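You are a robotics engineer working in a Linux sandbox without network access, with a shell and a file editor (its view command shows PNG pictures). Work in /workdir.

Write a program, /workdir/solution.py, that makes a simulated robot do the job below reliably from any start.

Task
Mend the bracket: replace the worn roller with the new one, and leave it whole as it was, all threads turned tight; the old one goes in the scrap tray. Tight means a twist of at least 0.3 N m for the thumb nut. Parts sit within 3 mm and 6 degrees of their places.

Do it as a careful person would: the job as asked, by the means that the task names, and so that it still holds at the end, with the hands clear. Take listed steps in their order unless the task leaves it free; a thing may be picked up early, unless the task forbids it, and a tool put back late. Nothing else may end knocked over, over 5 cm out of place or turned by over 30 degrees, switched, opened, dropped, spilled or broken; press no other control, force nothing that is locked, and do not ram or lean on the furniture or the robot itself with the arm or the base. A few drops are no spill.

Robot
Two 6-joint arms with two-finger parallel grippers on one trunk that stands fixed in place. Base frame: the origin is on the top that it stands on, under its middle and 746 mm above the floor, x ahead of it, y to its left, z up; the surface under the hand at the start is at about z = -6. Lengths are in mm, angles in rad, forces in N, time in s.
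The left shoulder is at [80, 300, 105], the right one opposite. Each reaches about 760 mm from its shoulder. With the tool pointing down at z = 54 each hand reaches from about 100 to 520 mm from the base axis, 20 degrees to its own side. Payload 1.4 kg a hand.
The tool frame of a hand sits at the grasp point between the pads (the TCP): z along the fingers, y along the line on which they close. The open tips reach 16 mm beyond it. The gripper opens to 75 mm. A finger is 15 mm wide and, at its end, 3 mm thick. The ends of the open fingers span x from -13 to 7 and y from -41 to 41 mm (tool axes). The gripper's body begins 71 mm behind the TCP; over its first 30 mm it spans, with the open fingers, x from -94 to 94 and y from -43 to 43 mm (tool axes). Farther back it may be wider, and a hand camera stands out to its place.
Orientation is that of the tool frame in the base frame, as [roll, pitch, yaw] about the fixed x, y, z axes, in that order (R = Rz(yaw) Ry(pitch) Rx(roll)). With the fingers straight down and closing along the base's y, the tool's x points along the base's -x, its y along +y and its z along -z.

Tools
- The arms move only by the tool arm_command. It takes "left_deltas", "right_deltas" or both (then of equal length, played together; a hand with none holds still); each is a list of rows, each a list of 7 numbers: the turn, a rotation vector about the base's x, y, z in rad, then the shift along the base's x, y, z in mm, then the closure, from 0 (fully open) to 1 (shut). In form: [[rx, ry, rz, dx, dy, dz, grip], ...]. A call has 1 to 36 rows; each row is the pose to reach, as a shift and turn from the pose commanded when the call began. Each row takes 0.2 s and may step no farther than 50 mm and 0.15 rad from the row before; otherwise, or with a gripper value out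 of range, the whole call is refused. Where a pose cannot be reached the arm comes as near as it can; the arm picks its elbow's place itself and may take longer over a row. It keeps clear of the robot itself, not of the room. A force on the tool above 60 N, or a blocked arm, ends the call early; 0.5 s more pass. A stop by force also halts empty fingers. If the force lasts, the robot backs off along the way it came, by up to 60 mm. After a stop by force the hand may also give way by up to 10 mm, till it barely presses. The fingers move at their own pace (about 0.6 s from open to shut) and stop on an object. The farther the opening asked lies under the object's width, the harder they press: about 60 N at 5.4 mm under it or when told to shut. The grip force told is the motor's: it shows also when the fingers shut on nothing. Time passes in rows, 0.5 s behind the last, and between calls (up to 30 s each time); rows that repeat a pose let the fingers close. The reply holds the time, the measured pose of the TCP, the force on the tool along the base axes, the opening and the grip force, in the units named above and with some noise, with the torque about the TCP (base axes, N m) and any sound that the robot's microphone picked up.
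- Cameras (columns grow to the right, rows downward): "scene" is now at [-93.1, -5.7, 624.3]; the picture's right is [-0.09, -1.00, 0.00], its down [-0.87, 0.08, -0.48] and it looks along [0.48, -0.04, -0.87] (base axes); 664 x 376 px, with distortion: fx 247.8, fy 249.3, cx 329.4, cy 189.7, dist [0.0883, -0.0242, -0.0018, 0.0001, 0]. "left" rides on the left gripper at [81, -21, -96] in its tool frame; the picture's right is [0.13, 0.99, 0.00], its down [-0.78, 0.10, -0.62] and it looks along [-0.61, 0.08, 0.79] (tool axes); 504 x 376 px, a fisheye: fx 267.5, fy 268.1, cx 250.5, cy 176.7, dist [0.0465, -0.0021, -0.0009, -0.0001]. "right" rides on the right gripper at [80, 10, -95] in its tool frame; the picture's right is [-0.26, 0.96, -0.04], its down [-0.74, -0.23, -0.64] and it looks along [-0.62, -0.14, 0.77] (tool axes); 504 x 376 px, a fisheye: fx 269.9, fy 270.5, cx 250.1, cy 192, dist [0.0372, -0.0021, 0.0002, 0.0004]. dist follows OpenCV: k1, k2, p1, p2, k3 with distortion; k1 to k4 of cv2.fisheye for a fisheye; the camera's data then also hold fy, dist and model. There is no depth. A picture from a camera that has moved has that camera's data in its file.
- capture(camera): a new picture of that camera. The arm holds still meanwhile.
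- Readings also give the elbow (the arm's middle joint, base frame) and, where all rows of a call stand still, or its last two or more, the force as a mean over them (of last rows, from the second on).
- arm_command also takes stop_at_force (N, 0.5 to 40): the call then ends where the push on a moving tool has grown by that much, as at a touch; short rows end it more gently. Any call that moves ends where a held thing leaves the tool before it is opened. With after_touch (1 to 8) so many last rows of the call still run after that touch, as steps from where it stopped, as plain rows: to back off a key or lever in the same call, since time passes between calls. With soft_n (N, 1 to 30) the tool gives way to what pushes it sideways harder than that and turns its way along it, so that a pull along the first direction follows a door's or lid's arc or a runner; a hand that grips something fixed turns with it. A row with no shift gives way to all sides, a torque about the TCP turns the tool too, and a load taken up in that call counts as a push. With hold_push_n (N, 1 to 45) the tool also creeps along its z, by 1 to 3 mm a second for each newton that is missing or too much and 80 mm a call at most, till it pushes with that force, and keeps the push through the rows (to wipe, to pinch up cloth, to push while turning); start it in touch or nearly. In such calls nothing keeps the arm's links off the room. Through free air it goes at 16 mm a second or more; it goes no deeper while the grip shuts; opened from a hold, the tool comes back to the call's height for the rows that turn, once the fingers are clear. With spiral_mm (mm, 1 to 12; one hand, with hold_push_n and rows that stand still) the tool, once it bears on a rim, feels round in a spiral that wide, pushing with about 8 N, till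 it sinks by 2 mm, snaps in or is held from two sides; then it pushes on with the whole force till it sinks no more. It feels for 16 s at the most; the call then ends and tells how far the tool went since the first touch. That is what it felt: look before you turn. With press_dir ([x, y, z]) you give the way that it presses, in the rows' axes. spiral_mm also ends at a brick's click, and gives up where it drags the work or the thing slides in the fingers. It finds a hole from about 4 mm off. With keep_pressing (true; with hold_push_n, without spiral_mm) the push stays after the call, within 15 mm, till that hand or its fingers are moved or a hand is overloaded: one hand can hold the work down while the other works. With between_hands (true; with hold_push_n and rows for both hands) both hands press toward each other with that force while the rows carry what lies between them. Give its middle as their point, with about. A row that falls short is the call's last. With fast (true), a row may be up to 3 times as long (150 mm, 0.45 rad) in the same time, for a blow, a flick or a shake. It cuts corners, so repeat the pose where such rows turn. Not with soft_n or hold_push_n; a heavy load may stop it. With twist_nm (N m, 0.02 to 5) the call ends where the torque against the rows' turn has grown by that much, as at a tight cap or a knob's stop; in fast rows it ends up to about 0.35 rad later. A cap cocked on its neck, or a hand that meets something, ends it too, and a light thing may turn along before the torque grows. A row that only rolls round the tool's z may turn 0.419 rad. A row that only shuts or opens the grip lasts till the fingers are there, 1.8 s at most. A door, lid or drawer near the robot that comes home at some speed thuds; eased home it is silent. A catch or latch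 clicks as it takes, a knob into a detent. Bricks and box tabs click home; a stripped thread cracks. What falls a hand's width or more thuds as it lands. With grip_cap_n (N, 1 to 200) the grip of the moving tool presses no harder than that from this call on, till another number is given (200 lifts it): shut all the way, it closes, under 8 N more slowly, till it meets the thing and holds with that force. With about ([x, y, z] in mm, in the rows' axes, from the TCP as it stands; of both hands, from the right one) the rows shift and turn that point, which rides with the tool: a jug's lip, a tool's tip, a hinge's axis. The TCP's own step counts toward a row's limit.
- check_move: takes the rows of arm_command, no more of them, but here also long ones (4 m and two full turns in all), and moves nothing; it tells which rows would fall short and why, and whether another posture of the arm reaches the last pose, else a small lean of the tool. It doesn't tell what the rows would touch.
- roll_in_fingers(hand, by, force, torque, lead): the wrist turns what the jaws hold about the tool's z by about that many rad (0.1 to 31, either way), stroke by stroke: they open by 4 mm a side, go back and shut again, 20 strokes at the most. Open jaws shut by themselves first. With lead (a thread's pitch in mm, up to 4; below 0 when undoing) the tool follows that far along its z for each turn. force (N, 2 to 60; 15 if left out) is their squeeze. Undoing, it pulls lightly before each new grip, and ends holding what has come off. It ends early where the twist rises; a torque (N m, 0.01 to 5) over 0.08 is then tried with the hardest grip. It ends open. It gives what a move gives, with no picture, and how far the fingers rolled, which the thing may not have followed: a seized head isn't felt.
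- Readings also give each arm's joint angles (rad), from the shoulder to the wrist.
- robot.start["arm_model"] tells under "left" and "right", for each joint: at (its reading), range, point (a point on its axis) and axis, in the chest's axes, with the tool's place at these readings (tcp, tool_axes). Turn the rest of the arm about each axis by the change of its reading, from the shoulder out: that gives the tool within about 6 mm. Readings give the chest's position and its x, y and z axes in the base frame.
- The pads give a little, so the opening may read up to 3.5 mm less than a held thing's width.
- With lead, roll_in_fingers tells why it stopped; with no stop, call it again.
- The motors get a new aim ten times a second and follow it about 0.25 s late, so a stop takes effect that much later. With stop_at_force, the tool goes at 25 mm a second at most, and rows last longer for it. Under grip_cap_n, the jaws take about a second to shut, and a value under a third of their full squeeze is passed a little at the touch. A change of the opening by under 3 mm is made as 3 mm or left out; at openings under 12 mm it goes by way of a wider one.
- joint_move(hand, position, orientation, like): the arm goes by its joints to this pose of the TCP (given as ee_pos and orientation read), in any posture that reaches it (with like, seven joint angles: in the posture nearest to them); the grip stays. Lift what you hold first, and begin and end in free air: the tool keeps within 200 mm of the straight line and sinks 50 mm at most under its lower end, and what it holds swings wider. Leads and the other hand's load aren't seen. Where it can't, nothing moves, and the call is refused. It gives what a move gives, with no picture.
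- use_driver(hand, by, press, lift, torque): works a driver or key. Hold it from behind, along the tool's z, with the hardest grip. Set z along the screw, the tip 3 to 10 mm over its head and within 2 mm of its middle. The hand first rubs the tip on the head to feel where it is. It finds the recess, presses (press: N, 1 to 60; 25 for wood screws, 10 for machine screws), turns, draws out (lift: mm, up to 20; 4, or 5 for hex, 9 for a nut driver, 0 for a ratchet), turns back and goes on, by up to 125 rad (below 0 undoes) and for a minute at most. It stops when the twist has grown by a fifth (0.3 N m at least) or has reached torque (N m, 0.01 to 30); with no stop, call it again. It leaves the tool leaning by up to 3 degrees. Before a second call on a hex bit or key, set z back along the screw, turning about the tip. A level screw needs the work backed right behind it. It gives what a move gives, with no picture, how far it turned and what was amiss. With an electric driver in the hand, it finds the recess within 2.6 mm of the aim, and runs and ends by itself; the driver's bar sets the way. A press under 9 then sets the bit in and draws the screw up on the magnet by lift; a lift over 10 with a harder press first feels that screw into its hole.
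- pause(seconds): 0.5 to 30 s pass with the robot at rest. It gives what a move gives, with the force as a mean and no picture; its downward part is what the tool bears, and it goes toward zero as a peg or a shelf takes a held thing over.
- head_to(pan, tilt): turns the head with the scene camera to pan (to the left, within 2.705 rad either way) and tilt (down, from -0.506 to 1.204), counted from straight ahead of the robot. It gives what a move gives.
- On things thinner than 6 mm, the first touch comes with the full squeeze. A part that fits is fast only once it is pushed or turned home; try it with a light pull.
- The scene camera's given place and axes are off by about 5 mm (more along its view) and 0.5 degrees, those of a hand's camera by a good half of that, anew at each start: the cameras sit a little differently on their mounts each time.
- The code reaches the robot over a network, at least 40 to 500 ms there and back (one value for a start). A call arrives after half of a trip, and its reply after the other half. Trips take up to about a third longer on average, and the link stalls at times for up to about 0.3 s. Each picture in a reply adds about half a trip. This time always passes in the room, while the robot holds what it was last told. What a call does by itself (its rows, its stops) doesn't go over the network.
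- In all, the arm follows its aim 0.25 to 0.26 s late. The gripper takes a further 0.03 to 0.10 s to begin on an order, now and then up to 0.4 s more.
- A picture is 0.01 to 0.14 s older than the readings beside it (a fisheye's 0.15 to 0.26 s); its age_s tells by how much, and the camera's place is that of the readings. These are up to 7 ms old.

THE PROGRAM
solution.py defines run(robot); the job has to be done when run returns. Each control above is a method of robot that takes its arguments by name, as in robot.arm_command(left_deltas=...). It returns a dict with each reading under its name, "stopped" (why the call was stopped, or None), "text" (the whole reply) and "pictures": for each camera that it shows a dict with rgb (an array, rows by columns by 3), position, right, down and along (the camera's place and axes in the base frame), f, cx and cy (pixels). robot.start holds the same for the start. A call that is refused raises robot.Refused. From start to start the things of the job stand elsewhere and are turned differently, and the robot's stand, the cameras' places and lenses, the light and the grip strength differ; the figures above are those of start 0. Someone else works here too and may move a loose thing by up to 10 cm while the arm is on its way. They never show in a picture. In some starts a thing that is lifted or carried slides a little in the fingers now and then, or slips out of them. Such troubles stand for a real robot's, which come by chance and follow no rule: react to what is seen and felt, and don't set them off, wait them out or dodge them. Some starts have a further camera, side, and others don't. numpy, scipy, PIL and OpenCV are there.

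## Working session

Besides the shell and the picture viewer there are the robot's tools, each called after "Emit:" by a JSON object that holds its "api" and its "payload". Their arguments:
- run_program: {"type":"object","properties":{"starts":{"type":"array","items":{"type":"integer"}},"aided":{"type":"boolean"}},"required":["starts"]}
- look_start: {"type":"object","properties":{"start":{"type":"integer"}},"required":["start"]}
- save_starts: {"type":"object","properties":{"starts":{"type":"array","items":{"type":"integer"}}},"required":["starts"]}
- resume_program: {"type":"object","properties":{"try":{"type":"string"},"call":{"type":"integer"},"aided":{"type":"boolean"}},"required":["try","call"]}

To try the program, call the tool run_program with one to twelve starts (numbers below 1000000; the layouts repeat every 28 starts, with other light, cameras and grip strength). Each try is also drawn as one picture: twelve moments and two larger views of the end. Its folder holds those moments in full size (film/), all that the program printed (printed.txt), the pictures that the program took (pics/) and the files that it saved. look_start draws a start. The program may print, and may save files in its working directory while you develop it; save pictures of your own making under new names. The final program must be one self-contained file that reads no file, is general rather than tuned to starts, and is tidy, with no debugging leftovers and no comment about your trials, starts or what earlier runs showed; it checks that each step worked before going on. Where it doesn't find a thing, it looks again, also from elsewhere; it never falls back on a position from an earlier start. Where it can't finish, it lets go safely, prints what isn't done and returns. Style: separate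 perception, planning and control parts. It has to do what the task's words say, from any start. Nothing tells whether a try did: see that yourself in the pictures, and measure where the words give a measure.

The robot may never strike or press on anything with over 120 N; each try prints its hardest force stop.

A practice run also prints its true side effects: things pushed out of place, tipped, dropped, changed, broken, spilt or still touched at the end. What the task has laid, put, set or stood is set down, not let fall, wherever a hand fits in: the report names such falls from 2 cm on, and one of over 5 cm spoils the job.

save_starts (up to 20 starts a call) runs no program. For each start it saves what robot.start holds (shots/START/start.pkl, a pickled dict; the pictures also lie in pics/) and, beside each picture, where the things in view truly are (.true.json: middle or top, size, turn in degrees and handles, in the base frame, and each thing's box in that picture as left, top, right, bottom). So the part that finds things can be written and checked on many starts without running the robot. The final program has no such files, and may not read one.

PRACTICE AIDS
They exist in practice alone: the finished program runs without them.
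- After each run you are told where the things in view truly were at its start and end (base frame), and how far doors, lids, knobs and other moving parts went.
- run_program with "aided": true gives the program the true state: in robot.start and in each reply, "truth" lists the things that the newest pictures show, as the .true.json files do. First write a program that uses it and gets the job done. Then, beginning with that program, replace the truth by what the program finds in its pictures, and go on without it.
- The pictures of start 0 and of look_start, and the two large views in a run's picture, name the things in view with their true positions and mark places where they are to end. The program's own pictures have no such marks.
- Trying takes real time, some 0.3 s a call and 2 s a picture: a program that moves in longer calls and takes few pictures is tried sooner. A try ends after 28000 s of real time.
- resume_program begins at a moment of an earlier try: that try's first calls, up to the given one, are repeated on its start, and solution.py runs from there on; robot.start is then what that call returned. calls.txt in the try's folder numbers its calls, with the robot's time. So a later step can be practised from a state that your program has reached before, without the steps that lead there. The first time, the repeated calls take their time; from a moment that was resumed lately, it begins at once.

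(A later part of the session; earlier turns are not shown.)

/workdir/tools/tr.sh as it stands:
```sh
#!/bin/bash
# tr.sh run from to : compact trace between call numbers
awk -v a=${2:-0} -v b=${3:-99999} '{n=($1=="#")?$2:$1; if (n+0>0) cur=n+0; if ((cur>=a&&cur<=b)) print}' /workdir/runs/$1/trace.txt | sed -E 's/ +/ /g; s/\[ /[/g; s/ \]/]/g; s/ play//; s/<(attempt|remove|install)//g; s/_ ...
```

```bash
cd /workdir; grep '== step 1[3-7]' runs/049_start277/trace.txt; a=$(grep '== step 13' runs/049_start277/trace.txt | awk '{for(i=1;i<NF;i++) if($i=="call") print $(i+1)}'); b=$(grep '== step 14' runs/049_start277/trace.txt | awk '{for(i=1;i<NF;i++) if($i=="call") print $(i+1)}'); W=170 tools/tr.sh 049_start277 $((b-16)) $b | cut -c1-165; n=$(grep -A1 'DROP 17' runs/049_start277/trace.txt | tail -1 | awk '{print $1}'); echo; W=125 tools/tr.sh 049_start277 $n 990 | grep -v 'fit<\|find_bracket\|check_move' | awk 'NR<42 || /bracket|While/' | head -75
```

```text
== step 13 fit the idler arm call 604 t 1040.3 size 0.9538 bracket [ 272.53 -200.11  -78.78]
== step 14 fit the bush call 634 t 1086.1 size 0.9533 bracket [ 273.1  -200.69  -78.68]
== step 15 fit the bush call 684 t 1148.8 size 0.9536 bracket [ 271.72 -200.48  -78.88]
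== step 16 fit the thumb nut call 739 t 1221.9 size 0.9534 bracket [ 272.27 -201.33  -79.  ]
== step 17 fit the thumb nut call 883 t 1506.9 size 0.9555 bracket [ 271.8  -200.07  -78.83]
 618 match [bracket] n=140 q=0.93 [0.5 -0.1 0.2 0. -0. -0.1]
 618 match [gauge<line_up] n=112 q=0.83 [-0. -0. -0. -0.1 0.1 -0.]
 618 gauge True r tips [-73.3 -0.4 115.] F [-0.2, 1.0, -2.9] Tz -0.02 g 50.0 o 24.4 part [-98.4 -0.4 111.4 -61.4 -0.6 110.9]
 619 [move<line_up<put_on_post] r tips [-73.1 -1.2 112.9] F [0.7, 0.7, -0.9] Tz 0.04 g 50.0 o 24.4 part [-98.2 -1.1 109.2 -61.2 -1.4 108.8]
 620 [settle<line_up<put_on_post] r tips [-71. -0.6 113.6] F [-0.3, 0.5, -2.2] Tz 0.01 g 50.2 o 24.4 part [-96.1 -0.7 109.6 -59.1 -0.7 109.6]
 621 [settle<line_up<put_on_post] r tips [-69.8 0.3 114.6] F [-0.2, -0.2, -3.2] Tz 0.0 g 50.5 o 24.4 part [-94.9 0.2 110.6 -57.9 0.3 110.6]
 622 [settle<line_up<put_on_post] r tips [-70.2 0.2 115.4] F [-0.4, -0.5, -2.2] Tz 0.02 g 50.1 o 24.4 part [-95.3 0.1 111.4 -58.3 0.1 111.4]
 623 [move<push_to<slide_down] r tips [-70.1 0.8 111.3] F [2.0, 1.3, -2.2] Tz -0.02 g 50.5 o 24.4 part [-95.3 0.8 107.4 -58.3 0.7 107.3]
 624 [push_to<slide_down<put_on_post] r tips [-71.1 -0. 108.6] F [0.0, 0.7, -1.5] Tz 0.01 g 50.1 o 24.4 part [-96.2 -0.2 104.8 -59.2 -0.1 104.6]
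 625 [move<push_to<slide_down] r tips [-69.8 0.1 93.9] F [0.2, 0.0, -2.3] Tz -0.02 g 49.9 o 24.4 part [-94.9 -0.1 89.9 -57.9 0. 89.9]
 626 [move<push_to<slide_down] r tips [-70.8 0. 89.4] F [-0.3, -0.3, -1.6] Tz -0.01 g 49.2 o 24.4 part [-95.9 -0.1 85.6 -58.9 0. 85.4]
 627 [push_to<slide_down<put_on_post] r tips [-69.9 -0.8 85.2] F [-1.0, -1.7, -3.6] Tz 0.02 g 49.7 o 24.4 part [-95. -0.9 81.3 -58. -0.9 81.2]
 628 [move<push_to<slide_down] r tips [-71. -0.4 83.8] F [-0.5, 0.1, 0.3] Tz -0.01 g 50.0 o 24.4 part [-96.1 -0.5 79.9 -59.1 -0.4 79.7]
 629 [push_to<slide_down<put_on_post] r tips [-70.8 -0.3 83.5] F [-0.6, 1.3, 1.2] Tz 0.0 g 50.4 o 24.4 part [-95.9 -0.4 79.6 -58.9 -0.3 79.4]
 630 [move<slide_down<put_on_post] r tips [-69.7 0. 83.7] F [0.4, 0.9, 0.4] Tz 0.0 g 50.2 o 24.4 part [-94.8 -0.1 79.8 -57.8 -0. 79.6]
 631 [open<let_go<release] r tips [-69.1 0.1 83.3] F [-0.8, 0.2, -1.1] Tz -0.02 g 0.1 o 37.4
 632 [move<travel<_dropping] r tips [-68.4 -1.1 136.8] F [-0.2, 0.2, -0.6] Tz 0.04 g 0.0 o 37.4
 633 [travel<_dropping<hover] r tips [-67.3 -0.7 139.] F [0.1, -0.6, 0.0] Tz 0.0 g 0.1 o 75.0
 634 match [bracket] n=211 q=0.92 [-0.3 0.3 -0.1 -0. -0. 0.]
 634 match [match_on_post<height_over_seat] n=102 q=0.82 [-0.2 -0.5 0.4 0.1 0. 0.1]
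== step 14 fit the bush call 634 t 1086.1 size 0.9533 bracket [273.1 -200.69 -78.68]

 901 [open<let_go<_command] r tips [123.3 -74.5 162.2] F [0.3, -0.6, -1.3] Tz 0.02 g 0.0 o 40.8
While trying to fit the thumb nut: the thumb nut slipped out of the fingers
 903 [travel<_dropping<look_from] r tips [134.1 -42.6 146.2] F [0.0, 1.2, -1.1] Tz -0.04 g 0.1 o 74.8
 904 spot thumb nut True [200.8 -348.4 4.4]
 908 [travel<_dropping<close_in_on] r tips [140.1 -111.5 85.6] F [-0.5, 0.1, 1.2] Tz -0.01 g 0.1 o 74.8
 909 spot thumb nut True [201.3 -347.4 4.6]
 910 [move<close_in_on<pick_up] r tips [139.9 -110.4 37.4] F [1.1, 0.1, 0.6] Tz 0.01 g 0.1 o 50.2
 911 spot thumb nut True [200.1 -348.5 5.3]
 912 [move<close_in_on<pick_up] r tips [140.1 -111.2 36.8] F [-0.5, 0.4, -0.3] Tz -0.01 g 0.0 o 42.8
 913 [move<close_in_on<pick_up] r tips [140.8 -110.5 12.8] F [0.2, 0.3, 0.5] Tz -0.02 g 0.1 o 42.8
 914 [shut<grip<pick_up] r tips [140.9 -110.4 12.3] F [0.0, 0.0, 0.0] Tz -0.02 g 18.8 o 26.8
 915 [move<pick_up<pick_up_somehow] r tips [139.3 -111.5 31.2] F [0.0, -0.5, -1.5] Tz 0.0 g 19.5 o 26.8 part [137.4 -104.6 24
 917 [travel<_dropping<lay_aside] r tips [-113.4 -113.7 146.1] F [0.7, -0.5, -0.3] Tz 0.03 g 18.4 o 26.8 part [-116.2 -112.7 
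 919 [move<set_down<lay_aside] r tips [-114.4 -113.6 29.2] F [0.0, -0.2, 0.7] Tz 0.03 g 19.5 o 26.8 part [-115.5 -113.5 19.4]
 920 match [gauge<set_down] n=41 q=0.85 [1.4 0.2 -1. -0.1 0.3 0.]
 920 gauge True r tips [-114.6 -113.6 29.1] F [0.0, -0.2, 0.7] Tz 0.03 g 19.5 o 26.8 part [-117.1 -113.6 18.8]
 921 [move<set_down<lay_aside] r tips [-113.5 -113.3 18.4] F [-1.0, -1.1, 1.0] Tz -0.01 g 19.4 o 26.8 part [-115.9 -113.2 8.2
 922 [move<set_down<lay_aside] r tips [-113.3 -114.4 12.] F [-1.0, 0.7, 3.8] Tz 0.01 g 19.0 o 26.8 part [-115.8 -114.4 1.8]
 923 [move<set_down<lay_aside] r tips [-113.3 -114.3 12.3] F [-0.4, -0.8, 1.0] Tz 0.03 g 18.7 o 26.8 part [-115.8 -114.2 2.]
 924 [open<let_go<release] r tips [-111.9 -114.2 9.6] F [-0.6, -1.0, 0.5] Tz 0.04 g 0.0 o 40.8
 925 [move<set_down<lay_aside] r tips [-109.8 -114.4 54.1] F [-1.2, 1.0, -0.9] Tz -0.03 g 0.2 o 40.8
 926 spot thumb nut True [144. -113. 2.1]
 928 [move<travel<_dropping] r tips [-112.2 -114.8 134.6] F [0.9, 0.7, -0.2] Tz 0.0 g 0.0 o 40.8
 929 [travel<_dropping<close_in_on] r tips [-114.7 -113.7 84.5] F [-0.1, 0.4, -0.1] Tz -0.01 g 0.0 o 74.8
 930 spot thumb nut True [143.2 -113. 1.7]
 931 [move<close_in_on<pick_up] r tips [-115.8 -114.7 30.] F [0.3, 2.0, 0.6] Tz 0.02 g 0.2 o 46.8
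 932 spot thumb nut True [142.3 -113.2 1.5]
 933 [move<close_in_on<pick_up] r tips [-116.2 -115.6 30.1] F [0.2, -0.2, 0.0] Tz 0.01 g 0.1 o 42.8
 934 [move<close_in_on<pick_up] r tips [-116.5 -115.4 12.] F [0.9, 0.1, -0.3] Tz 0.02 g 0.1 o 42.8
 935 [shut<grip<pick_up] r tips [-116.7 -115.8 11.3] F [0.6, 0.1, 0.5] Tz 0.08 g 17.8 o 28.4
 936 [move<pick_up<fetch] r tips [-114.7 -116.6 30.4] F [-0.4, -1.7, -0.1] Tz 0.01 g 18.7 o 28.4 part [-114. -117.1 20.7]
 937 [travel<_dropping<go_to_rest] r tips [97.9 -41.3 188.8] F [0.7, 0.8, 0.3] Tz 0.03 g 18.1 o 28.4 part [97.9 -41.6 179.]
 939 [travel<_dropping<hover] l tips [-102.1 -90.5 159.6] F [-0.1, 0.8, -0.2] Tz -0.01 g 0.1 o 74.6
 940 match [bracket] n=688 q=0.78 [1. 0.2 -0.1 0.1 0.1 -0.2]
 941 [move<touch_plate<plate_held] l tips [-41.3 -43.3 159.2] F [-0.4, 0.7, -0.2] Tz 0.0 g 0.0 o 44.6
 942 [move<touch_plate<plate_held] l tips [-38.6 -44.1 51.] F [0.6, -0.9, 1.1] Tz 0.02 g 0.0 o 14.6
 943 match [bracket] n=590 q=0.72 [-0.2 1.6 0.2 0.1 0. 0.1]
 944 [move<touch_plate<plate_held] l tips [-39.4 -44.2 35.2] F [0.1, 0.2, -0.1] Tz -0.01 g 0.2 o 14.6
 945 [settle<touch_plate<plate_held] l tips [-39.5 -44.8 30.2] F [0.0, 1.2, -1.3] Tz -0.02 g 0.0 o 14.6
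 947 [move<touch_plate<plate_held] l tips [-36.5 -45.2 25.6] F [0.0, -0.6, 0.1] Tz -0.05 g 0.1 o 14.6
 948 [bear_down<plate_held<__enter__] l tips [-38.9 -46.9 19.2] F [-0.4, 0.5, 17.4] Tz 0.02 g 0.0 o 13.2
 950 match [bracket] n=539 q=0.74 [-0.4 -0.5 -0.2 0. 0. 0.]
 952 match [bracket] n=536 q=0.70 [-0.3 0.1 -0.1 0. 0. -0.]
 963 match [bracket] n=248 q=0.58 [0.1 -3.1 1.1 0.3 0.1 -2.3]
 963 match [bracket] n=245 q=0.60 [0. -3.8 0.8 0.2 0.1 -2.9]
 963 match [bracket] n=245 q=0.60 [0. -3.8 0.8 0.2 0.1 -3.]
While trying to fit the thumb nut: the bracket isn't where it was
 979 match [bracket] n=671 q=0.77 [-0.9 -2.4 -0.2 0.1 0.1 0.1]
 982 match [bracket] n=580 q=0.73 [-0.4 0.7 -0.1 0. 0. 0.]
 988 match [bracket] n=524 q=0.73 [-0.5 0.5 -0.1 0. 0. 0.]
```

```bash
cd /workdir; sed -n '1413,1485p' runs/049_start271/trace.txt | sed -E 's/ +/ /g; s/ err \[[^]]*\]//; s/ play//' | cut -c1-140 | tail -56
```

```text
 887 match [_m<look_at_bracket<look_at_bracket] n=267 q=0.90 [ 1. -0.3 -0.3 -0.1 -0.2 -0. ]
 887 match [_m<gauge<line_up] n=35 q=0.69 [ 1.5 -0.3 -2. 0.1 -2.5 -0. ]
 887 gauge True r tips [-95.1 -0.5 119.5] F [-0.7, 0.3, 0.3] Tz 0.0 g 5.2 o 19.2 part [-95.7 -0.2 116.2]
 888 [move<line_up<put_on_post] r tips [-94.7 -1.7 114.5] F [-0.4, -3.1, -0.6] Tz 0.01 g 5.7 o 19.2 part [-95.3 -1.4 111.2]
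 889 [settle<line_up<put_on_post] r tips [-95.6 -0.8 114.8] F [-1.4, -3.0, -0.8] Tz -0.04 g 5.3 o 19.2 part [-96.3 -0.6 111.5]
 890 [settle<line_up<put_on_post] r tips [-94.8 0.5 115.2] F [-0.2, -0.6, -1.6] Tz -0.03 g 5.1 o 19.2 part [-95.4 0.7 111.9]
 891 [move<push_to<slide_down] r tips [-95.6 0. 111.8] F [-1.6, -1.9, -0.5] Tz 0.02 g 5.5 o 19.2 part [-96.2 0.3 108.5]
 892 [push_to<slide_down<put_on_post] r tips [-96. 0.3 111. ] F [-1.5, -1.1, 0.4] Tz -0.02 g 4.9 o 19.2 part [-96.6 0.5 107.7]
 893 [wiggle<push_to<slide_down] r tips [-95.3 1.8 111.1] F [0.6, -0.5, 2.9] Tz 0.04 g 5.0 o 19.2 part [-95.9 2.1 107.8]
 894 [wiggle<push_to<slide_down] r tips [-94.5 0.7 111.1] F [1.2, 0.8, 2.9] Tz 0.02 g 5.4 o 19.2 part [-95.1 0.9 107.8]
 895 [wiggle<push_to<slide_down] r tips [-95.7 -1.1 105.3] F [1.4, 1.5, 0.6] Tz 0.0 g 12.5 o 20.8 part [-96.2 -0.9 101.9]
 896 [move<push_to<slide_down] r tips [-94. -0.5 92.5] F [1.4, -0.5, 0.4] Tz 0.0 g 12.7 o 20.8 part [-94.6 -0.3 89.1]
 897 [move<push_to<slide_down] r tips [-94.7 -0.6 89.3] F [0.4, 0.4, 1.5] Tz 0.01 g 12.4 o 20.8 part [-95.3 -0.4 86. ]
 898 [push_to<slide_down<put_on_post] r tips [-94.6 -0.5 89.2] F [0.6, -0.5, 1.3] Tz 0.0 g 12.1 o 20.8 part [-95.2 -0.3 85.9]
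 899 [move<slide_down<put_on_post] r tips [-94.1 -0.3 89.3] F [0.1, 0.1, 0.3] Tz -0.01 g 12.3 o 20.8 part [-94.7 -0.1 86. ]
 900 [open<let_go<release] r tips [-93.7 0.4 87.8] F [0.2, -0.3, 0.0] Tz -0.01 g 0.0 o 34.8
 901 [move<travel<_dropping] r tips [-94.1 -0.7 134.9] F [-1.2, -0.2, -1.2] Tz 0.01 g 0.0 o 34.8
 902 [travel<_dropping<hover] r tips [-95.2 0.2 137.1] F [0.1, 0.5, -0.6] Tz -0.02 g 0.0 o 74.8
 903 match [_m<look_at_bracket<look_at_bracket] n=257 q=0.90 [-0.2 -0.7 0.3 -0. -0. 0.2]
 903 match [_m<match_on_post<height_over_seat] n=21 q=0.39 [ 0.1 0.4 -1.3 -0. 0. 0. ]
 903 match [_m<match_on_post<height_over_seat] n=21 q=0.37 [ 0.2 0.4 -9. -0.3 0.1 0. ]
 903 match [_m<match_on_post<height_over_seat] n=21 q=0.37 [ 0.3 0.4 -16.7 -0.3 0.1 0. ]
 903 match [_m<match_on_post<height_over_seat] n=36 q=0.36 [ 0.8 0.4 -16.6 3.4 -30. 0. ]
While trying to fit the bush: the bush isn't on its seat
 904 [travel<_dropping<hover] r tips [-94.7 0.8 136.2] F [0.6, 0.2, 0.8] Tz 0.0 g 0.1 o 74.8
 905 match [_m<look_at_bracket<look_at_bracket] n=254 q=0.88 [-0. -0.5 -0.1 -0.1 -0.1 0. ]
 905 match [_m<match_on_post<height_over_seat] n=20 q=0.49 [ 0.1 0.2 -1.5 -0. 0. -0. ]
 905 match [_m<match_on_post<height_over_seat] n=20 q=0.49 [ 0.2 0.2 -9.2 -0.3 0.1 0. ]
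 905 match [_m<match_on_post<height_over_seat] n=20 q=0.49 [ 0.3 0.2 -17. -0.3 0.2 0. ]
 905 match [_m<match_on_post<height_over_seat] n=36 q=0.37 [ 1. 0.3 -16.4 3.8 -29.5 0. ]
 906 [travel<_dropping<hover] r tips [-93.3 0. 118.1] F [-2.0, -2.1, -1.4] Tz -0.04 g 0.1 o 54.0
 907 match [_m<look_at_bracket<look_at_bracket] n=289 q=0.79 [ 0.2 -1.7 -0.3 -0.2 -0.1 0.1]
 908 [move<reach_down_to<put_on_post] r tips [-94.5 0.1 118. ] F [-1.1, -0.4, -0.2] Tz -0.01 g 0.0 o 38.9
 909 [move<reach_down_to<put_on_post] r tips [-95.1 -0. 90. ] F [0.8, 0.6, -0.4] Tz -0.03 g 0.0 o 35.9
 910 [shut<grip<put_on_post] r tips [-94.8 -0.2 89.9] F [0.9, 1.3, 0.9] Tz 0.0 g 13.1 o 20.8
 911 [move<push_to<slide_down] r tips [-94.8 -0. 89.8] F [-0.2, 0.5, 1.1] Tz 0.02 g 12.9 o 20.8 part [-95. 0. 87.]
 912 [push_to<slide_down<put_on_post] r tips [-95.1 -0.4 89.6] F [0.2, 0.2, 2.5] Tz 0.01 g 12.5 o 20.8 part [-95.3 -0.3 86.8]
 913 [move<slide_down<put_on_post] r tips [-95. -0.2 89.8] F [0.4, -0.2, 0.4] Tz 0.02 g 12.3 o 20.8 part [-95.2 -0.2 87. ]
 914 [open<let_go<release] r tips [-94.5 0. 88. ] F [-0.1, 0.6, 0.9] Tz 0.02 g 0.1 o 34.8
 915 [move<travel<_dropping] r tips [-94.9 -1.5 135.3] F [-0.6, -0.2, -0.6] Tz 0.03 g 0.1 o 34.8
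 916 [travel<_dropping<hover] r tips [-95.3 -0.3 136.1] F [0.5, 0.0, -0.4] Tz 0.0 g 0.1 o 74.8
 917 match [_m<look_at_bracket<look_at_bracket] n=253 q=0.92 [ 1.1 0.5 0. -0. -0.1 -0.2]
 917 match [_m<match_on_post<height_over_seat] n=20 q=0.41 [ 0.1 -0.1 -1.3 0. -0. -0. ]
 917 match [_m<match_on_post<height_over_seat] n=20 q=0.38 [ 0.1 -0.1 -8.8 0.1 0. -0. ]
 917 match [_m<match_on_post<height_over_seat] n=37 q=0.33 [ 0.2 -0.1 -16.4 0.1 0. -0. ]
 917 match [_m<match_on_post<height_over_seat] n=37 q=0.37 [ 0.9 -0.1 -16.3 1.9 -30.5 -0. ]
While trying to fit the bush: the bush isn't on its seat
 918 [travel<_dropping<hover] r tips [-94.4 -1.1 136.3] F [0.4, 0.8, -0.1] Tz 0.0 g 0.1 o 74.8
 919 match [_m<look_at_bracket<look_at_bracket] n=256 q=0.91 [ 1.4 0.3 -0. -0. -0.1 -0.1]
 919 match [_m<match_on_post<height_over_seat] n=20 q=0.46 [ 0. -0.1 -1.4 0. -0. 0. ]
 919 match [_m<match_on_post<height_over_seat] n=20 q=0.46 [ 0.1 -0.1 -9.1 0.1 0. 0. ]
 919 match [_m<match_on_post<height_over_seat] n=20 q=0.46 [ 0.2 -0.1 -16.9 0.1 0.1 0. ]
 919 match [_m<match_on_post<height_over_seat] n=37 q=0.41 [ 1.1 -0.1 -16.6 -1.3 -31.6 -0. ]
 921 [travel<_dropping<look_from] r tips [-83.1 -18.3 146.6] F [-1.2, 0.3, -0.5] Tz 0.0 g 0.0 o 74.8
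 922 match [_m<fit<fits] n=44 q=0.80 [-7.7 -0.4 -1.3 -0. -0. 0. ]
 922 match [_m<fit<fits] n=20 q=0.85 [-6.3 -2.2 -4.1 0. -1.6 0. ]
```

```bash
cd /workdir && ls && wc -l src/*.py && cat src/n_job.py
```

```text
__pycache__
pics
runs
shots
solution.py
src
start0
tools
view
   110 src/a_geometry.py
   103 src/b_shapes.py
    90 src/c_parts.py
   279 src/d_photo.py
   155 src/e_calib.py
    96 src/f_overhead.py
   390 src/g_scene.py
   346 src/h_plan.py
   256 src/m_arm.py
   645 src/n_job.py
  2470 total
# ======================================================================================
# Control: handling the parts
# ======================================================================================

HOLDING_FORCE, FIRM_SQUEEZE = 16.0, 58.0  # N
NUT_TORQUE = 0.48  # N m, with a margin for the error of the reading


class Handler:
    """Finds, picks up, lays down, takes off and fits single parts."""

    def __init__(self, robot):
        calibration = Calibration(robot.start)
        self.arms = [Arm(robot, side, calibration) for side in ("right", "left")]
        self.worker, self.helper = self.arms
        self.worker.other, self.helper.other = self.helper, self.worker
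        self.scene = Scene(robot, calibration, self.arms)
        self.planner = Planner(self.scene)
        self.holding = False

    def go_to_rest(self, arm):
        """Takes a hand back to its rest, over the top of the other if that is in the way."""
        if norm(arm.goal - arm.rest) > 1:
            top = arm.overhead(arm.goal)
            rise = arm.is_crowded and max((0, 25, 50, 75), key=lambda way: arm.leeway(raised(top, way), arm.rest))
            if rise:
                arm.move(raised(top, rise), 15)
            arm.travel(arm.rest, None if arm.load else FULL_OPENING)

    def make_way(self, arm):
        """Takes the other arm back to its rest, unless it holds the plate."""
        if not self.holding:
            if arm.is_crowded:
                self.go_to_rest(self.worker)
            self.go_to_rest(arm.other)

    def look_from(self, arm, tool):
        self.make_way(arm)
        arm.travel(tool, None if arm.load else FULL_OPENING)
        return self.scene.chart_table(self.scene.photo(arm))

    def look_around(self):
        """Photos from the fixed cameras, then from each hand in turn, near and far."""
        yield from map(self.scene.chart_table, self.scene.fixed_photos())
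        for radius, arm in itertools.product((DRAWN_IN, 315), (self.worker, self.helper)):
            for tool in self.planner.table_views(arm, radius):
                yield self.look_from(arm, tool)
            yield from map(self.scene.chart_table, self.scene.fixed_photos())

    def look_at(self, point):
        """Photos of a place from close by."""
        arm = min(self.arms, key=lambda arm: norm(point - arm.foot) - 150 * (arm is self.worker))
        self.make_way(arm)
        for tool in self.planner.views_of(arm, point):
            yield self.look_from(arm, tool)

    def look_at_bracket(self, arm):
        photo = self.scene.look_at_bracket(arm)
        if not photo:
            any(map(self.scene.follow_bracket, self.scene.fixed_photos()))
            raise Trouble("the bracket isn't where it was")
        return photo

    def hover(self, arm, aim, opening=None):
        """Goes to a pose that aim() gives by the bracket's place, till a look confirms that place."""
        for _ in range(4):
            arm.travel(aim(), opening)
            photo = self.look_at_bracket(arm)
            if norm(tips_of(aim()) - tips_of(arm.tool)) < 10:
                break
        return photo

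    def look_at_post(self, part):
        """Notes how high a part stands on its post, if it is there."""
        arm, scene = self.worker, self.scene
        self.make_way(arm)
        grasp, part.rise = self.planner.post_grasp(arm, part), part.rise or UNSEATED
        photo = self.hover(arm, lambda: arm.overhead(scene.seat(part) @ grasp), FULL_OPENING)
        rise = scene.height_over_seat(part, photo)
        part.rise = None if rise is None else rise * (rise > 2.7)

    def search(self, part):
        """Finds a loose part: near where it was lost, or wherever a patch of its colour shows from afar."""
        scene, visited = self.scene, []

        def is_at(point):
            if point is None or len(visited) > 6 or any(norm((point - other)[:2]) < 60 for other in visited):
                return False
            visited.append(point)
            return any(scene.spot(part, photo) for photo in self.look_at(point))

        def shows(photo):
            leads = (photo.on_level(pixel, level) for pixel, level, _ in scene.hints(part, photo))
            return scene.spot(part, photo) or any(map(is_at, list(leads)[:2]))
        if not (is_at(part.last_at) or any(map(shows, self.look_around()))):
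            part.misses.clear()
            part.lose(scene.seat(part))
            raise Trouble(f"the {part.name} can't be found")
        self.review(scene.neighbours(part, np.ptp(part.kind.hull[:, 0]) / 2 + 40), apply(part.pose, part.kind.waist))

    def review(self, parts, point):
        """Looks how some parts round a place lie, after another has fallen among them."""
        for photo in itertools.islice(self.look_at(point), 1 if parts else 0):
            for part in parts:
                if self.scene.is_gone(part, photo):
                    part.lose(part.pose)

    def grip(self, arm, part, squeeze=None):
        """Settles the open fingers round a part, shuts them and notes how it sits in them."""
        kind, size, pose = part.kind, self.scene.size, self.scene.pose(part)
        for more in (0.0, 0.5, 1.0):
            arm.settle(1.5 if kind is NUT else 1.0)
            span = kind.span(inv(pose) @ arm.tool) * size
            arm.shut(squeeze or kind.squeeze, span - kind.give - more)
            grasp = inv(pose) @ arm.tool
            height = tips_of(grasp)[2]
            too_low = part.rise is not None and height < 0.5
            too_high = is_upright(pose) and height > kind.body_top * size - 2.2
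            if not (too_low or too_high) and -5.5 < arm.opening - span < 2.5 and arm.squeeze > 1:
                return part.take(arm, kind.pinched(grasp, size))
            arm.open(kind.width + 14)
        part.miss(pose)
        raise Trouble(f"the fingers missed the {part.name}")

    def release(self, part, pose=None, rise=None):
        part.pose, part.rise, part.last_at = pose, rise, self.scene.pose(part)[:3, 3]
        part.holder.let_go()

    def close_in_on(self, arm, part, grasp):
        """Puts the open fingers round a loose part, looking twice on the way. False if it lies elsewhere by then."""
        scene, kind, planned = self.scene, part.kind, part.pose

        def has_stayed(tolerance):
            if scene.is_gone(part, scene.photo(arm)):
                part.miss(planned)
            return part.pose is not None and is_near(part.pose, planned, tolerance)
        arm.travel(raised(planned @ grasp, 70), FULL_OPENING)
        if not has_stayed(8):
            return False
        planned, tool = part.pose, part.pose @ grasp
        top = apply(planned, kind.body_hull * scene.size)[:, 2].max()
        arm.move(backed_off(tool, top + 8 - tips_of(tool)[2]), 12, kind.span(grasp) + 14)
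        arm.settle(2.0)
        if not has_stayed(6):
            return False
        arm.move(part.pose @ inv(planned) @ arm.goal)
        arm.move(part.pose @ grasp, 5)
        return True

    def pick_up(self, arm, part, onward=None):
        """Picks up a loose part, following it if it has been moved. False if no grasp serves."""
        for _ in range(6):
            if part.pose is None:
                self.search(part)
            self.make_way(arm)
            grasp = self.planner.table_grasp(arm, part, onward)
            if grasp is None:
                return False
            with self.planner.trying(part.pose @ grasp):
                if not self.close_in_on(arm, part, grasp):
                    continue
                self.grip(arm, part)
            part.is_askew = onward is None
            arm.move(raised(arm.goal, 20), 7)
            return True
        raise Trouble(f"the {part.name} isn't where it was seen")

    def set_down(self, part, pose):
        """Lowers a held part till it bears on what is under the pose, lets it go and sees that it stays."""
        arm, scene, kind = part.holder, self.scene, part.kind
        arm.move(raised(pose, 18) @ inv(part.grip), 18)
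        scene.gauge(part, scene.photo(arm))
        arm.move(raised(pose, 7) @ inv(part.grip), 6)
        arm.settle(2.0)
        for depth in (4, 7, 10):
            arm.move(raised(pose, -depth) @ inv(part.grip), 3)
            if scene.pose(part)[2, 3] > pose[2, 3] - depth + 1.5:
                break
        rest = scene.pose(part)
        level = apply(rest, kind.hull * scene.size)[:, 2].min()
        arm.move(raised(arm.goal, 2))
        self.release(part, kind.resting(levelled(rest), scene.size, level) if is_upright(rest) else rest)
        arm.move(backed_off(arm.goal, 45), 12)
        if not scene.spot(part, scene.photo(arm)):
            part.lose(rest)
            raise Trouble(f"the {part.name} didn't stay where it was put")

    def lay_aside(self, part, taker=None):
        """Sets a held part down on a free place of the table."""
        arm, scene = part.holder, self.scene
        self.make_way(arm)
        for _ in range(5):
            pose = self.planner.parking(arm, part, taker or arm, None if taker else self.helper)
            arm.travel(arm.overhead(pose @ inv(part.grip)))
            if scene.is_free(part.kind, pose, scene.photo(arm)):
                return self.set_down(part, pose)
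        raise Trouble(f"there is no free place for the {part.name}")

    def pick_up_somehow(self, part):
        hands = sorted(self.arms, key=lambda hand: norm(part.pose[:3, 3] - hand.foot))
        return any(self.pick_up(hand, part) for hand in hands)

    def fetch(self, arm, part, onward):
        """Gets a loose part into an arm's fingers; if need be, by way of other places and moving what hems it in."""
        for _ in range(8):
            if self.planner.suits(arm, part, onward):
                return
            if part.holder:
                self.lay_aside(part, arm)
            if not (self.pick_up(arm, part, onward) or self.pick_up_somehow(part)):
                lifted = next(filter(self.pick_up_somehow, self.scene.neighbours(part, part.kind.width / 2 + 35)), None)
                if not lifted:
                    part.miss(part.pose)
                    break
                self.lay_aside(lifted)
        raise Trouble(f"the {part.name} is out of reach")

    def reach_down_to(self, part, grasp):
        """Puts the worker's open fingers round a part that is on its post."""
        arm, scene = self.worker, self.scene
        self.hover(arm, lambda: scene.on_bracket(part.post, HOVER) @ grasp, part.kind.width + 14)
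        arm.move(scene.on_bracket(part.post, HOVER) @ grasp)
        arm.settle(2.5)
        arm.move(scene.pose(part) @ grasp, 8)

    def height_of(self, part):
        """The height of a held part's underside at its higher hole, in the bracket's nominal size."""
        holes = [(x * self.scene.size, 0, 0) for x in part.kind.holes]
        return apply(self.scene.pose(part), holes)[:, 2].max() / self.scene.size

    def wiggle(self, part, sideways, down=0.0):
        """Pushes a held part round in circles, and swings a long one, so that it finds its way past an edge."""
        arm, twist = part.holder, sideways * np.ptp(part.kind.holes) / 2500
        centre = arm.aim + arm.lead_for(-UP * down)
        arm.play([centre + arm.lead_for(along(angle) * sideways, UP * twist * np.sin(angle * 0.75))
                  for angle in np.arange(16) * np.pi / 4] + [centre])

    def draw_off(self, part):
        """Draws a held part straight up off its post, without lifting the bracket along."""
        arm, size = part.holder, self.scene.size
        for _ in range(16):
            height = self.height_of(part)
            if height > POST_TOP + 3:
                return
            lag = (arm.goal @ part.grip)[2, 3] - height * size
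            arm.move(raised(arm.goal, 15 - lag), 4)
            if self.height_of(part) < height + 4:
                self.wiggle(part, 1.0)
        self.get_clear(arm)
        raise Trouble(f"the {part.name} sticks on its post")

    def take_off(self, part):
        self.make_way(self.worker)
        self.reach_down_to(part, self.planner.post_grasp(self.worker, part))
        self.grip(self.worker, part)
        self.draw_off(part)

    def line_up(self, part):
        """Brings a held part just over its post."""
        arm, scene = part.holder, self.scene
        self.make_way(arm)
        over = scene.on_bracket(part.post, HOVER)
        spin = inv(over) @ self.planner.setting(arm, part.kind, inv(part.grip), over, 1.0)[0]

        def aim(height=HOVER):
            return scene.on_bracket(part.post, height) @ spin @ inv(part.grip)
        photo = self.hover(arm, lambda: aim(HOVER + 8))
        if not scene.gauge(part, photo):
            part.is_askew = True
            raise Trouble(f"the {part.name} sits askew in the fingers")
        gone = scene.missing_under(part, photo)
        if gone:
            gone.lose(scene.seat(gone))
            raise Trouble(f"the {gone.name} has left its post")
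        arm.move(aim(), 4)
        scene.gauge(part, self.look_at_bracket(arm))
        arm.move(aim(POST_TOP + 3), 2)
        arm.settle(0.9, np.ptp(part.kind.holes) / 2)

    def push_to(self, part, height, below):
        """Lowers a part on its post to a height and pushes on lightly. Tells whether it gets below the other one."""
        arm, scene = part.holder, self.scene
        goal = raised(arm.goal, height * scene.size - (arm.goal @ part.grip)[2, 3])
        if self.height_of(part) > height + 10:
            arm.move(raised(goal, 5), 5)
        arm.move(goal, 2)
        arm.play([arm.aim + arm.lead_for(-UP * force) for force in (0.7, 1.4, 2.0)])
        for sideways in (1.0, 1.5, 2.0, 2.5, 3.0):
            if self.height_of(part) < below:
                break
            self.wiggle(part, sideways, 0.2)
            if norm(apply(scene.pose(part) - scene.seat(part), part.kind.grip_point)[:2]) > 4.5:
                return False
        return self.height_of(part) < below

    def slide_down(self, part, floor):
        """Slides a held part down its post to about the floor, working it past the edges on the way."""
        edges = [edge for edge in (POST_TOP, PIN_TOP if part.kind is IDLER else SHANK_TOP)
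                 if floor < edge < self.height_of(part) + 2]
        if not (all(self.push_to(part, edge - 1.5, edge - 2.7) for edge in edges)
                and (self.push_to(part, floor - 1, floor + 2.5) or self.height_of(part) < floor + 6)):
            part.is_askew = True
            self.draw_off(part)
            raise Trouble(f"the {part.name} caught on its post")
        part.holder.move(raised(part.holder.goal, -1.5))

    def touch_plate(self, part):
        """Sets the helper's fingertips on the plate. Returns a way to work on the part that stays free."""
< truncated lines 330-350 >
...ef bear_down(self):
        helper = self.helper
        helper.play([helper.aim + helper.lead_for(-UP * force) for force in np.linspace(0, HOLDING_FORCE, 9)])

    @contextlib.contextmanager
    def plate_held(self, part):
        """Has the helper press the plate down while the worker is at a part, and gives the way to work on it."""
        way, helper = self.touch_plate(part), self.helper
        self.bear_down()
        self.holding = True
        try:
            yield way
        finally:
            self.holding = False
            self.get_clear(self.worker)
            self.go_to_rest(self.worker)
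            self.ease_off(helper)
            self.go_to_rest(helper)

    def get_clear(self, arm):
        """Lets go of a held part that is still on its post."""
        part = arm.load
        if part and self.height_of(part) < POST_TOP - 2 and self.scene.over_plate(tips_of(arm.tool)):
            self.release(part, rise=max(UNSEATED, self.height_of(part) - SEATS[NUT]) if part.kind is NUT else UNSEATED)

    def ease_off(self, arm):
        """Takes a push or a pull away by degrees."""
        arm.play(np.linspace(arm.aim, arm.reach(arm.goal), 7)[1:])

    def pull_off_ring(self, ring):
        """Pulls the ring off its tight seat while the helper holds the plate down."""
        arm = self.worker
        with self.plate_held(ring) as grasp:
            self.reach_down_to(ring, grasp)
            self.grip(arm, ring)
            unloaded, height = arm.aim, self.height_of(ring)
            for force in np.arange(3, 32, 2):
                arm.play([unloaded + arm.lead_for(UP * (force - less)) for less in (1, 0)])
                if self.height_of(ring) > height + 5:
                    break
            arm.goal = raised(arm.goal, (self.height_of(ring) - height) * self.scene.size)
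            self.draw_off(ring)

    def press_on_ring(self, ring):
        """Pushes the ring home with the fingertips on its top, astride the post. Tells whether it snaps on."""
        arm = self.worker
        top = self.scene.on_bracket(ring.post, SEATS[RING] + RING.height)[:3, 3]
        touch = pose_of(top - tips_of(arm.goal)) @ arm.goal
        arm.move(raised(touch, 9))
        arm.open(17.0)
        arm.settle(1.0)
        arm.move(raised(touch, -2), 4)
        unloaded = arm.aim
        for force in np.arange(3, 53, 3):
            if "snap" in arm.sounds:
                break
            arm.play([unloaded + arm.lead_for(-UP * (force - less)) for less in (1.5, 0)])
        self.ease_off(arm)
        arm.move(raised(touch, 9))
        arm.open(RING.width + 12)
        return "snap" in arm.sounds

    def turn_nut(self, nut, angle, step=0.13, lift=0.0, **options):
        """Turns the worker's hand about a nut's post, following the thread if it holds the nut."""
        arm, axis = self.worker, self.scene.seat(nut)[:3, 3]
        climb = THREAD_PITCH * self.scene.size / (2 * np.pi) if arm.load else 0.0
        turns = np.linspace(0, angle, int(abs(angle) / step) + 2)[1:]
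        tools = [raised(turned(arm.goal, UP * turn, axis), climb * turn) for turn in turns]
        return arm.follow(tools + [raised(tools[-1], lift)], **options)

    def regrip_nut(self, nut, rise, heading, lean, squeeze):
        """Lets a nut go, turns the hand back to a heading and grips it anew."""
        arm, scene = self.worker, self.scene
        self.release(nut, rise=rise)
        facing = bearing(scene.seat(nut)[:3, 3] - arm.foot)
        self.turn_nut(nut, wrap(heading - facing) - wrap(heading_of(arm.goal) - facing), 0.28, fast=True)
        self.look_at_bracket(arm)
        arm.move(scene.pose(nut) @ self.planner.grasp_of(NUT, heading - yaw_of(scene.pose(nut)), lean))
        self.grip(arm, nut, squeeze)

    def comes_off(self, nut, angle, step):
        """Undoes a held nut by an angle, and tells whether it then follows a light pull."""
        height = self.height_of(nut)
        self.turn_nut(nut, angle, step, lift=7.5)
        if self.height_of(nut) > height + 3.3:
            return True
        self.worker.move(raised(self.worker.goal, -7.5))
        return False

    def unscrew(self, nut):
        """Undoes a nut stroke by stroke. One that has fallen back on its post may only need freeing."""
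        arm, scene, rise = self.worker, self.scene, nut.rise
        with self.plate_held(nut) as (lean, sweep):
            start = bearing(scene.seat(nut)[:3, 3] - arm.foot) - sweep
            self.reach_down_to(nut, self.planner.grasp_of(NUT, start - yaw_of(scene.seat(nut)), lean))
            self.grip(arm, nut, FIRM_SQUEEZE)
            for stroke in range(int(MOST_TURNS * np.pi / sweep)):
                is_loose = rise and not stroke and self.comes_off(nut, 0.15, 0.06)
                if is_loose or self.comes_off(nut, 2 * sweep, 0.13 if stroke else 0.06):
                    return self.draw_off(nut)
                rise = min(rise + THREAD_PITCH * scene.size * sweep / np.pi, THREAD_LENGTH)
                self.regrip_nut(nut, rise, start, lean, NUT.squeeze)
            raise Trouble("a thumb nut doesn't come off")

    def screw_on(self, nut, lean, sweep):
        """Runs a held nut down its thread, slowly near the end, and tightens it."""
        arm, scene = self.worker, self.scene
        facing = bearing(scene.seat(nut)[:3, 3] - arm.foot)
        climb = THREAD_PITCH * scene.size / (2 * np.pi)
        rise, drag = min(self.height_of(nut) - SEATS[NUT], THREAD_LENGTH) * scene.size, [0.05]
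        for _ in range(int(MOST_TURNS * np.pi / sweep)):
            angle = -sweep - wrap(heading_of(arm.goal) - facing)
            rise = max(rise + climb * angle, UNSEATED)
            if self.turn_nut(nut, angle, 0.13 if rise > 1.2 else 0.07, twist_nm=0.2):
                self.bear_down()
                self.regrip_nut(nut, rise, facing + 0.6, lean, FIRM_SQUEEZE)
                if self.tighten(nut, np.median(drag)):
                    return self.release(nut, rise=UNSEATED)
            drag.append(arm.twist)
            self.regrip_nut(nut, rise, facing + sweep, lean, NUT.squeeze if rise > UNSEATED else FIRM_SQUEEZE)
        raise Trouble("a thumb nut doesn't get tight")

    def tighten(self, nut, drag):
        """Twists a held nut till it resists with the wanted torque beyond the wrist's own drag."""
        arm, felt = self.worker, [0.0, 0.0]
        for _ in range(40):
            self.turn_nut(nut, -0.03)
            felt.append(arm.twist - drag)
            if np.mean(felt[-3:]) > NUT_TORQUE:
                return True
        return False


# ======================================================================================
# Control: the job
# ======================================================================================

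ATTEMPTS = 8


class Job(Handler):
    """The steps of the repair. Each can be begun again from whatever state a mishap has left."""

    def __init__(self, robot):
        super().__init__(robot)
        self.post, self.strays = None, collections.Counter()

    def get_bearings(self):
        scene = self.scene
        start_photos = list(scene.fixed_photos(scene.robot.start["pictures"]))
        if not any(map(scene.find_bracket, itertools.chain(start_photos, self.look_around()))):
            raise Trouble("the bracket can't be found")
        self.worker, self.helper = self.planner.worker_and_helper()
        self.make_way(self.worker)
        photos = []
        for tool in self.planner.bracket_views(self.worker):
            self.worker.travel(tool, FULL_OPENING)
            photos += filter(None, [scene.look_at_bracket(self.worker, (0.01, 15, 50))])
        if len(photos) < 3:
            raise Trouble("the hand camera doesn't show the bracket")
        self.post = scene.name_rollers(photos)
        photos = list(map(scene.chart_table, photos + start_photos))
        photos += itertools.islice(self.look_around(), 3 + 2 * len(scene.fixed_cameras))
        scene.tray = next((tray for tray in map(find_tray, photos[::-1]) if tray is not None), None)
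        roller = scene.parts[ROLLER, self.post]
        if not any(scene.spot(roller, photo) for photo in photos[::-1]):
            self.search(roller)
        for arm in self.arms:
            arm.swing_radius = self.planner.swing_radius(arm)

    def track_down(self, part):
        """Frees the hands of other things and finds a part that has got lost; it may be on its post."""
        for arm in self.arms:
            if arm.load not in (None, part):
                self.lay_aside(arm.load)
        if self.scene.pose(part) is None and norm((part.last_at - self.scene.seat(part)[:3, 3])[:2]) < 100:
            self.look_at_post(part)
        if self.scene.pose(part) is None:
            self.search(part)

    def remove(self, part, patience=3):
        """Takes a part off and lays it aside. If it falls, only so many tries are made to get it back for now."""
        self.strays[part] += part.rise is None
        if self.strays[part] > patience:
            return part.misses.clear()
        self.track_down(part)
        if part.rise is None and not part.holder:
            self.fetch(self.worker, part, self.scene.on_bracket(part.post, HOVER))
        del self.strays[part]
        if not part.holder:
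            {NUT: self.unscrew, RING: self.pull_off_ring}.get(part.kind, self.take_off)(part)
        self.lay_aside(part)

    def gather(self):
        """Gets back the parts that fell where the rest of the bracket hid them or hemmed them in."""
        for part in list(self.strays):
            self.remove(part, np.inf)

    def put_on_post(self, part):
        """Gets a part, that is held or already on its post, as far down as it slides."""
        if part.holder:
            self.line_up(part)
        else:
            self.reach_down_to(part, self.planner.post_grasp(self.worker, part))
            self.grip(self.worker, part)
        self.slide_down(part, SEATS[part.kind] + THREAD_LENGTH * (part.kind is NUT))

    def install(self, part):
        self.track_down(part)
        if part.rise is None:
            self.fetch(self.worker, part, self.scene.on_bracket(part.post, HOVER))
            self.worker.sounds = ""
        if part.kind is NUT:
            with self.plate_held(part) as strokes:
                self.put_on_post(part)
                self.screw_on(part, *strokes)
        else:
            self.put_on_post(part)
            self.release(part, rise=UNSEATED)
        if part.kind is RING and not self.press_on_ring(part):
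            self.take_off(part)  # its faces look alike, but it only snaps on one way up
            self.lay_aside(part)
            part.pose = part.pose @ pose_of(UP * RING.height * self.scene.size, (np.pi, 0, 0))
            raise Trouble("the retaining ring doesn't snap on this way up")
        self.look_at_post(part)
        if not part.seated:
            raise Trouble(f"the {part.name} isn't on its seat")

    def build_up(self, parts):
        for part in parts:
            if not part.seated:
                self.install(part)

    def locate_tray(self):
        self.scene.tray = next((tray for tray in map(find_tray, self.look_around()) if tray is not None), None)
        if self.scene.tray is None:
            raise Trouble("the scrap tray can't be found")

    def lay_in_tray(self, part):
        scene = self.scene
        arm = min(self.arms, key=lambda arm: norm(scene.tray[:3, 3] - arm.foot))
        self.fetch(arm, part, raised(scene.tray, TRAY_FLOOR))
        for _ in range(3):
            self.make_way(arm)
            pose = self.planner.setting(arm, part.kind, inv(part.grip), raised(scene.tray, TRAY_FLOOR))[0]
            arm.travel(arm.overhead(pose @ inv(part.grip)))
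            if not scene.spot_tray(scene.photo(arm)):
                self.go_to_rest(arm)
                self.locate_tray()
            elif norm((scene.tray - pose)[:2, 3]) < 25:
                pose[:2, 3] = scene.tray[:2, 3]
                arm.move(arm.overhead(pose @ inv(part.grip)))
                return self.set_down(part, pose)
        raise Trouble("the scrap tray isn't where it was seen")

    def scrap(self, part):
        if self.scene.tray is None:
            self.locate_tray()
        self.track_down(part)
        if part.rise is not None:
            self.take_off(part)
        if not self.scene.in_tray(part):
            self.lay_in_tray(part)
        if not self.scene.in_tray(part):
            raise Trouble(f"the {part.name} isn't in the scrap tray")

    def withdraw(self):
        for arm in self.arms:
            self.go_to_rest(arm)

    def steps(self):
        """What is to be done after a first look: pairs of words and an action."""
        parts = self.scene.parts
        stack = [parts[kind, post] for kind in (NUT, BUSH) for post in (-POST_X, POST_X)]
        stack += [parts[IDLER, 0], parts[BRACE, 0], parts[SPACER, self.post], parts[RING, self.post]]
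        steps = [(f"take off the {part.name}", functools.partial(self.remove, part)) for part in stack]
        steps += [("scrap the worn roller", functools.partial(self.scrap, parts[WORN_ROLLER, self.post]))]
        steps += [("gather fallen parts", self.gather)]
        stack = [parts[ROLLER, self.post]] + stack[::-1]
        steps += [(f"fit the {part.name}", functools.partial(self.build_up, stack[:number + 1]))
                  for number, part in enumerate(stack)]
        return steps + [("take the hands clear", self.withdraw)]

    def attempt(self, words, action):
        for _ in range(ATTEMPTS):
            try:
                action()
                return True
            except (Trouble, self.scene.robot.Refused) as trouble:
                print(f"While trying to {words}: {trouble}")
        return False

    def unload(self, arm):
        """Lowers what a hand holds till it touches something, and lets it go there."""
        height = apply(self.scene.pose(arm.load), arm.load.kind.hull * self.scene.size)[:, 2].min()
        with contextlib.suppress(Trouble):
            arm.follow(arm.line(arm.goal, raised(arm.goal, -height - 4), 5), stop_at_force=8)
        if arm.load:
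            self.release(arm.load)

    def give_up(self, undone):
        print("Not done:", "; ".join(undone))
        for arm in self.arms:
            self.attempt("lay aside what is held", lambda: arm.load and self.lay_aside(arm.load))
            self.attempt("let go of what is held", lambda: arm.load and self.unload(arm))
        self.attempt("take the hands clear", self.withdraw)


def run(robot):
    job = Job(robot)
    if not job.attempt("find the things", job.get_bearings):
        return job.give_up(["the whole repair"])
    steps = job.steps()
    for number, (words, action) in enumerate(steps):
        if not job.attempt(words, action):
            return job.give_up([words for words, _ in steps[number:]])
    print("The roller is replaced and both thumb nuts are tight.")
```

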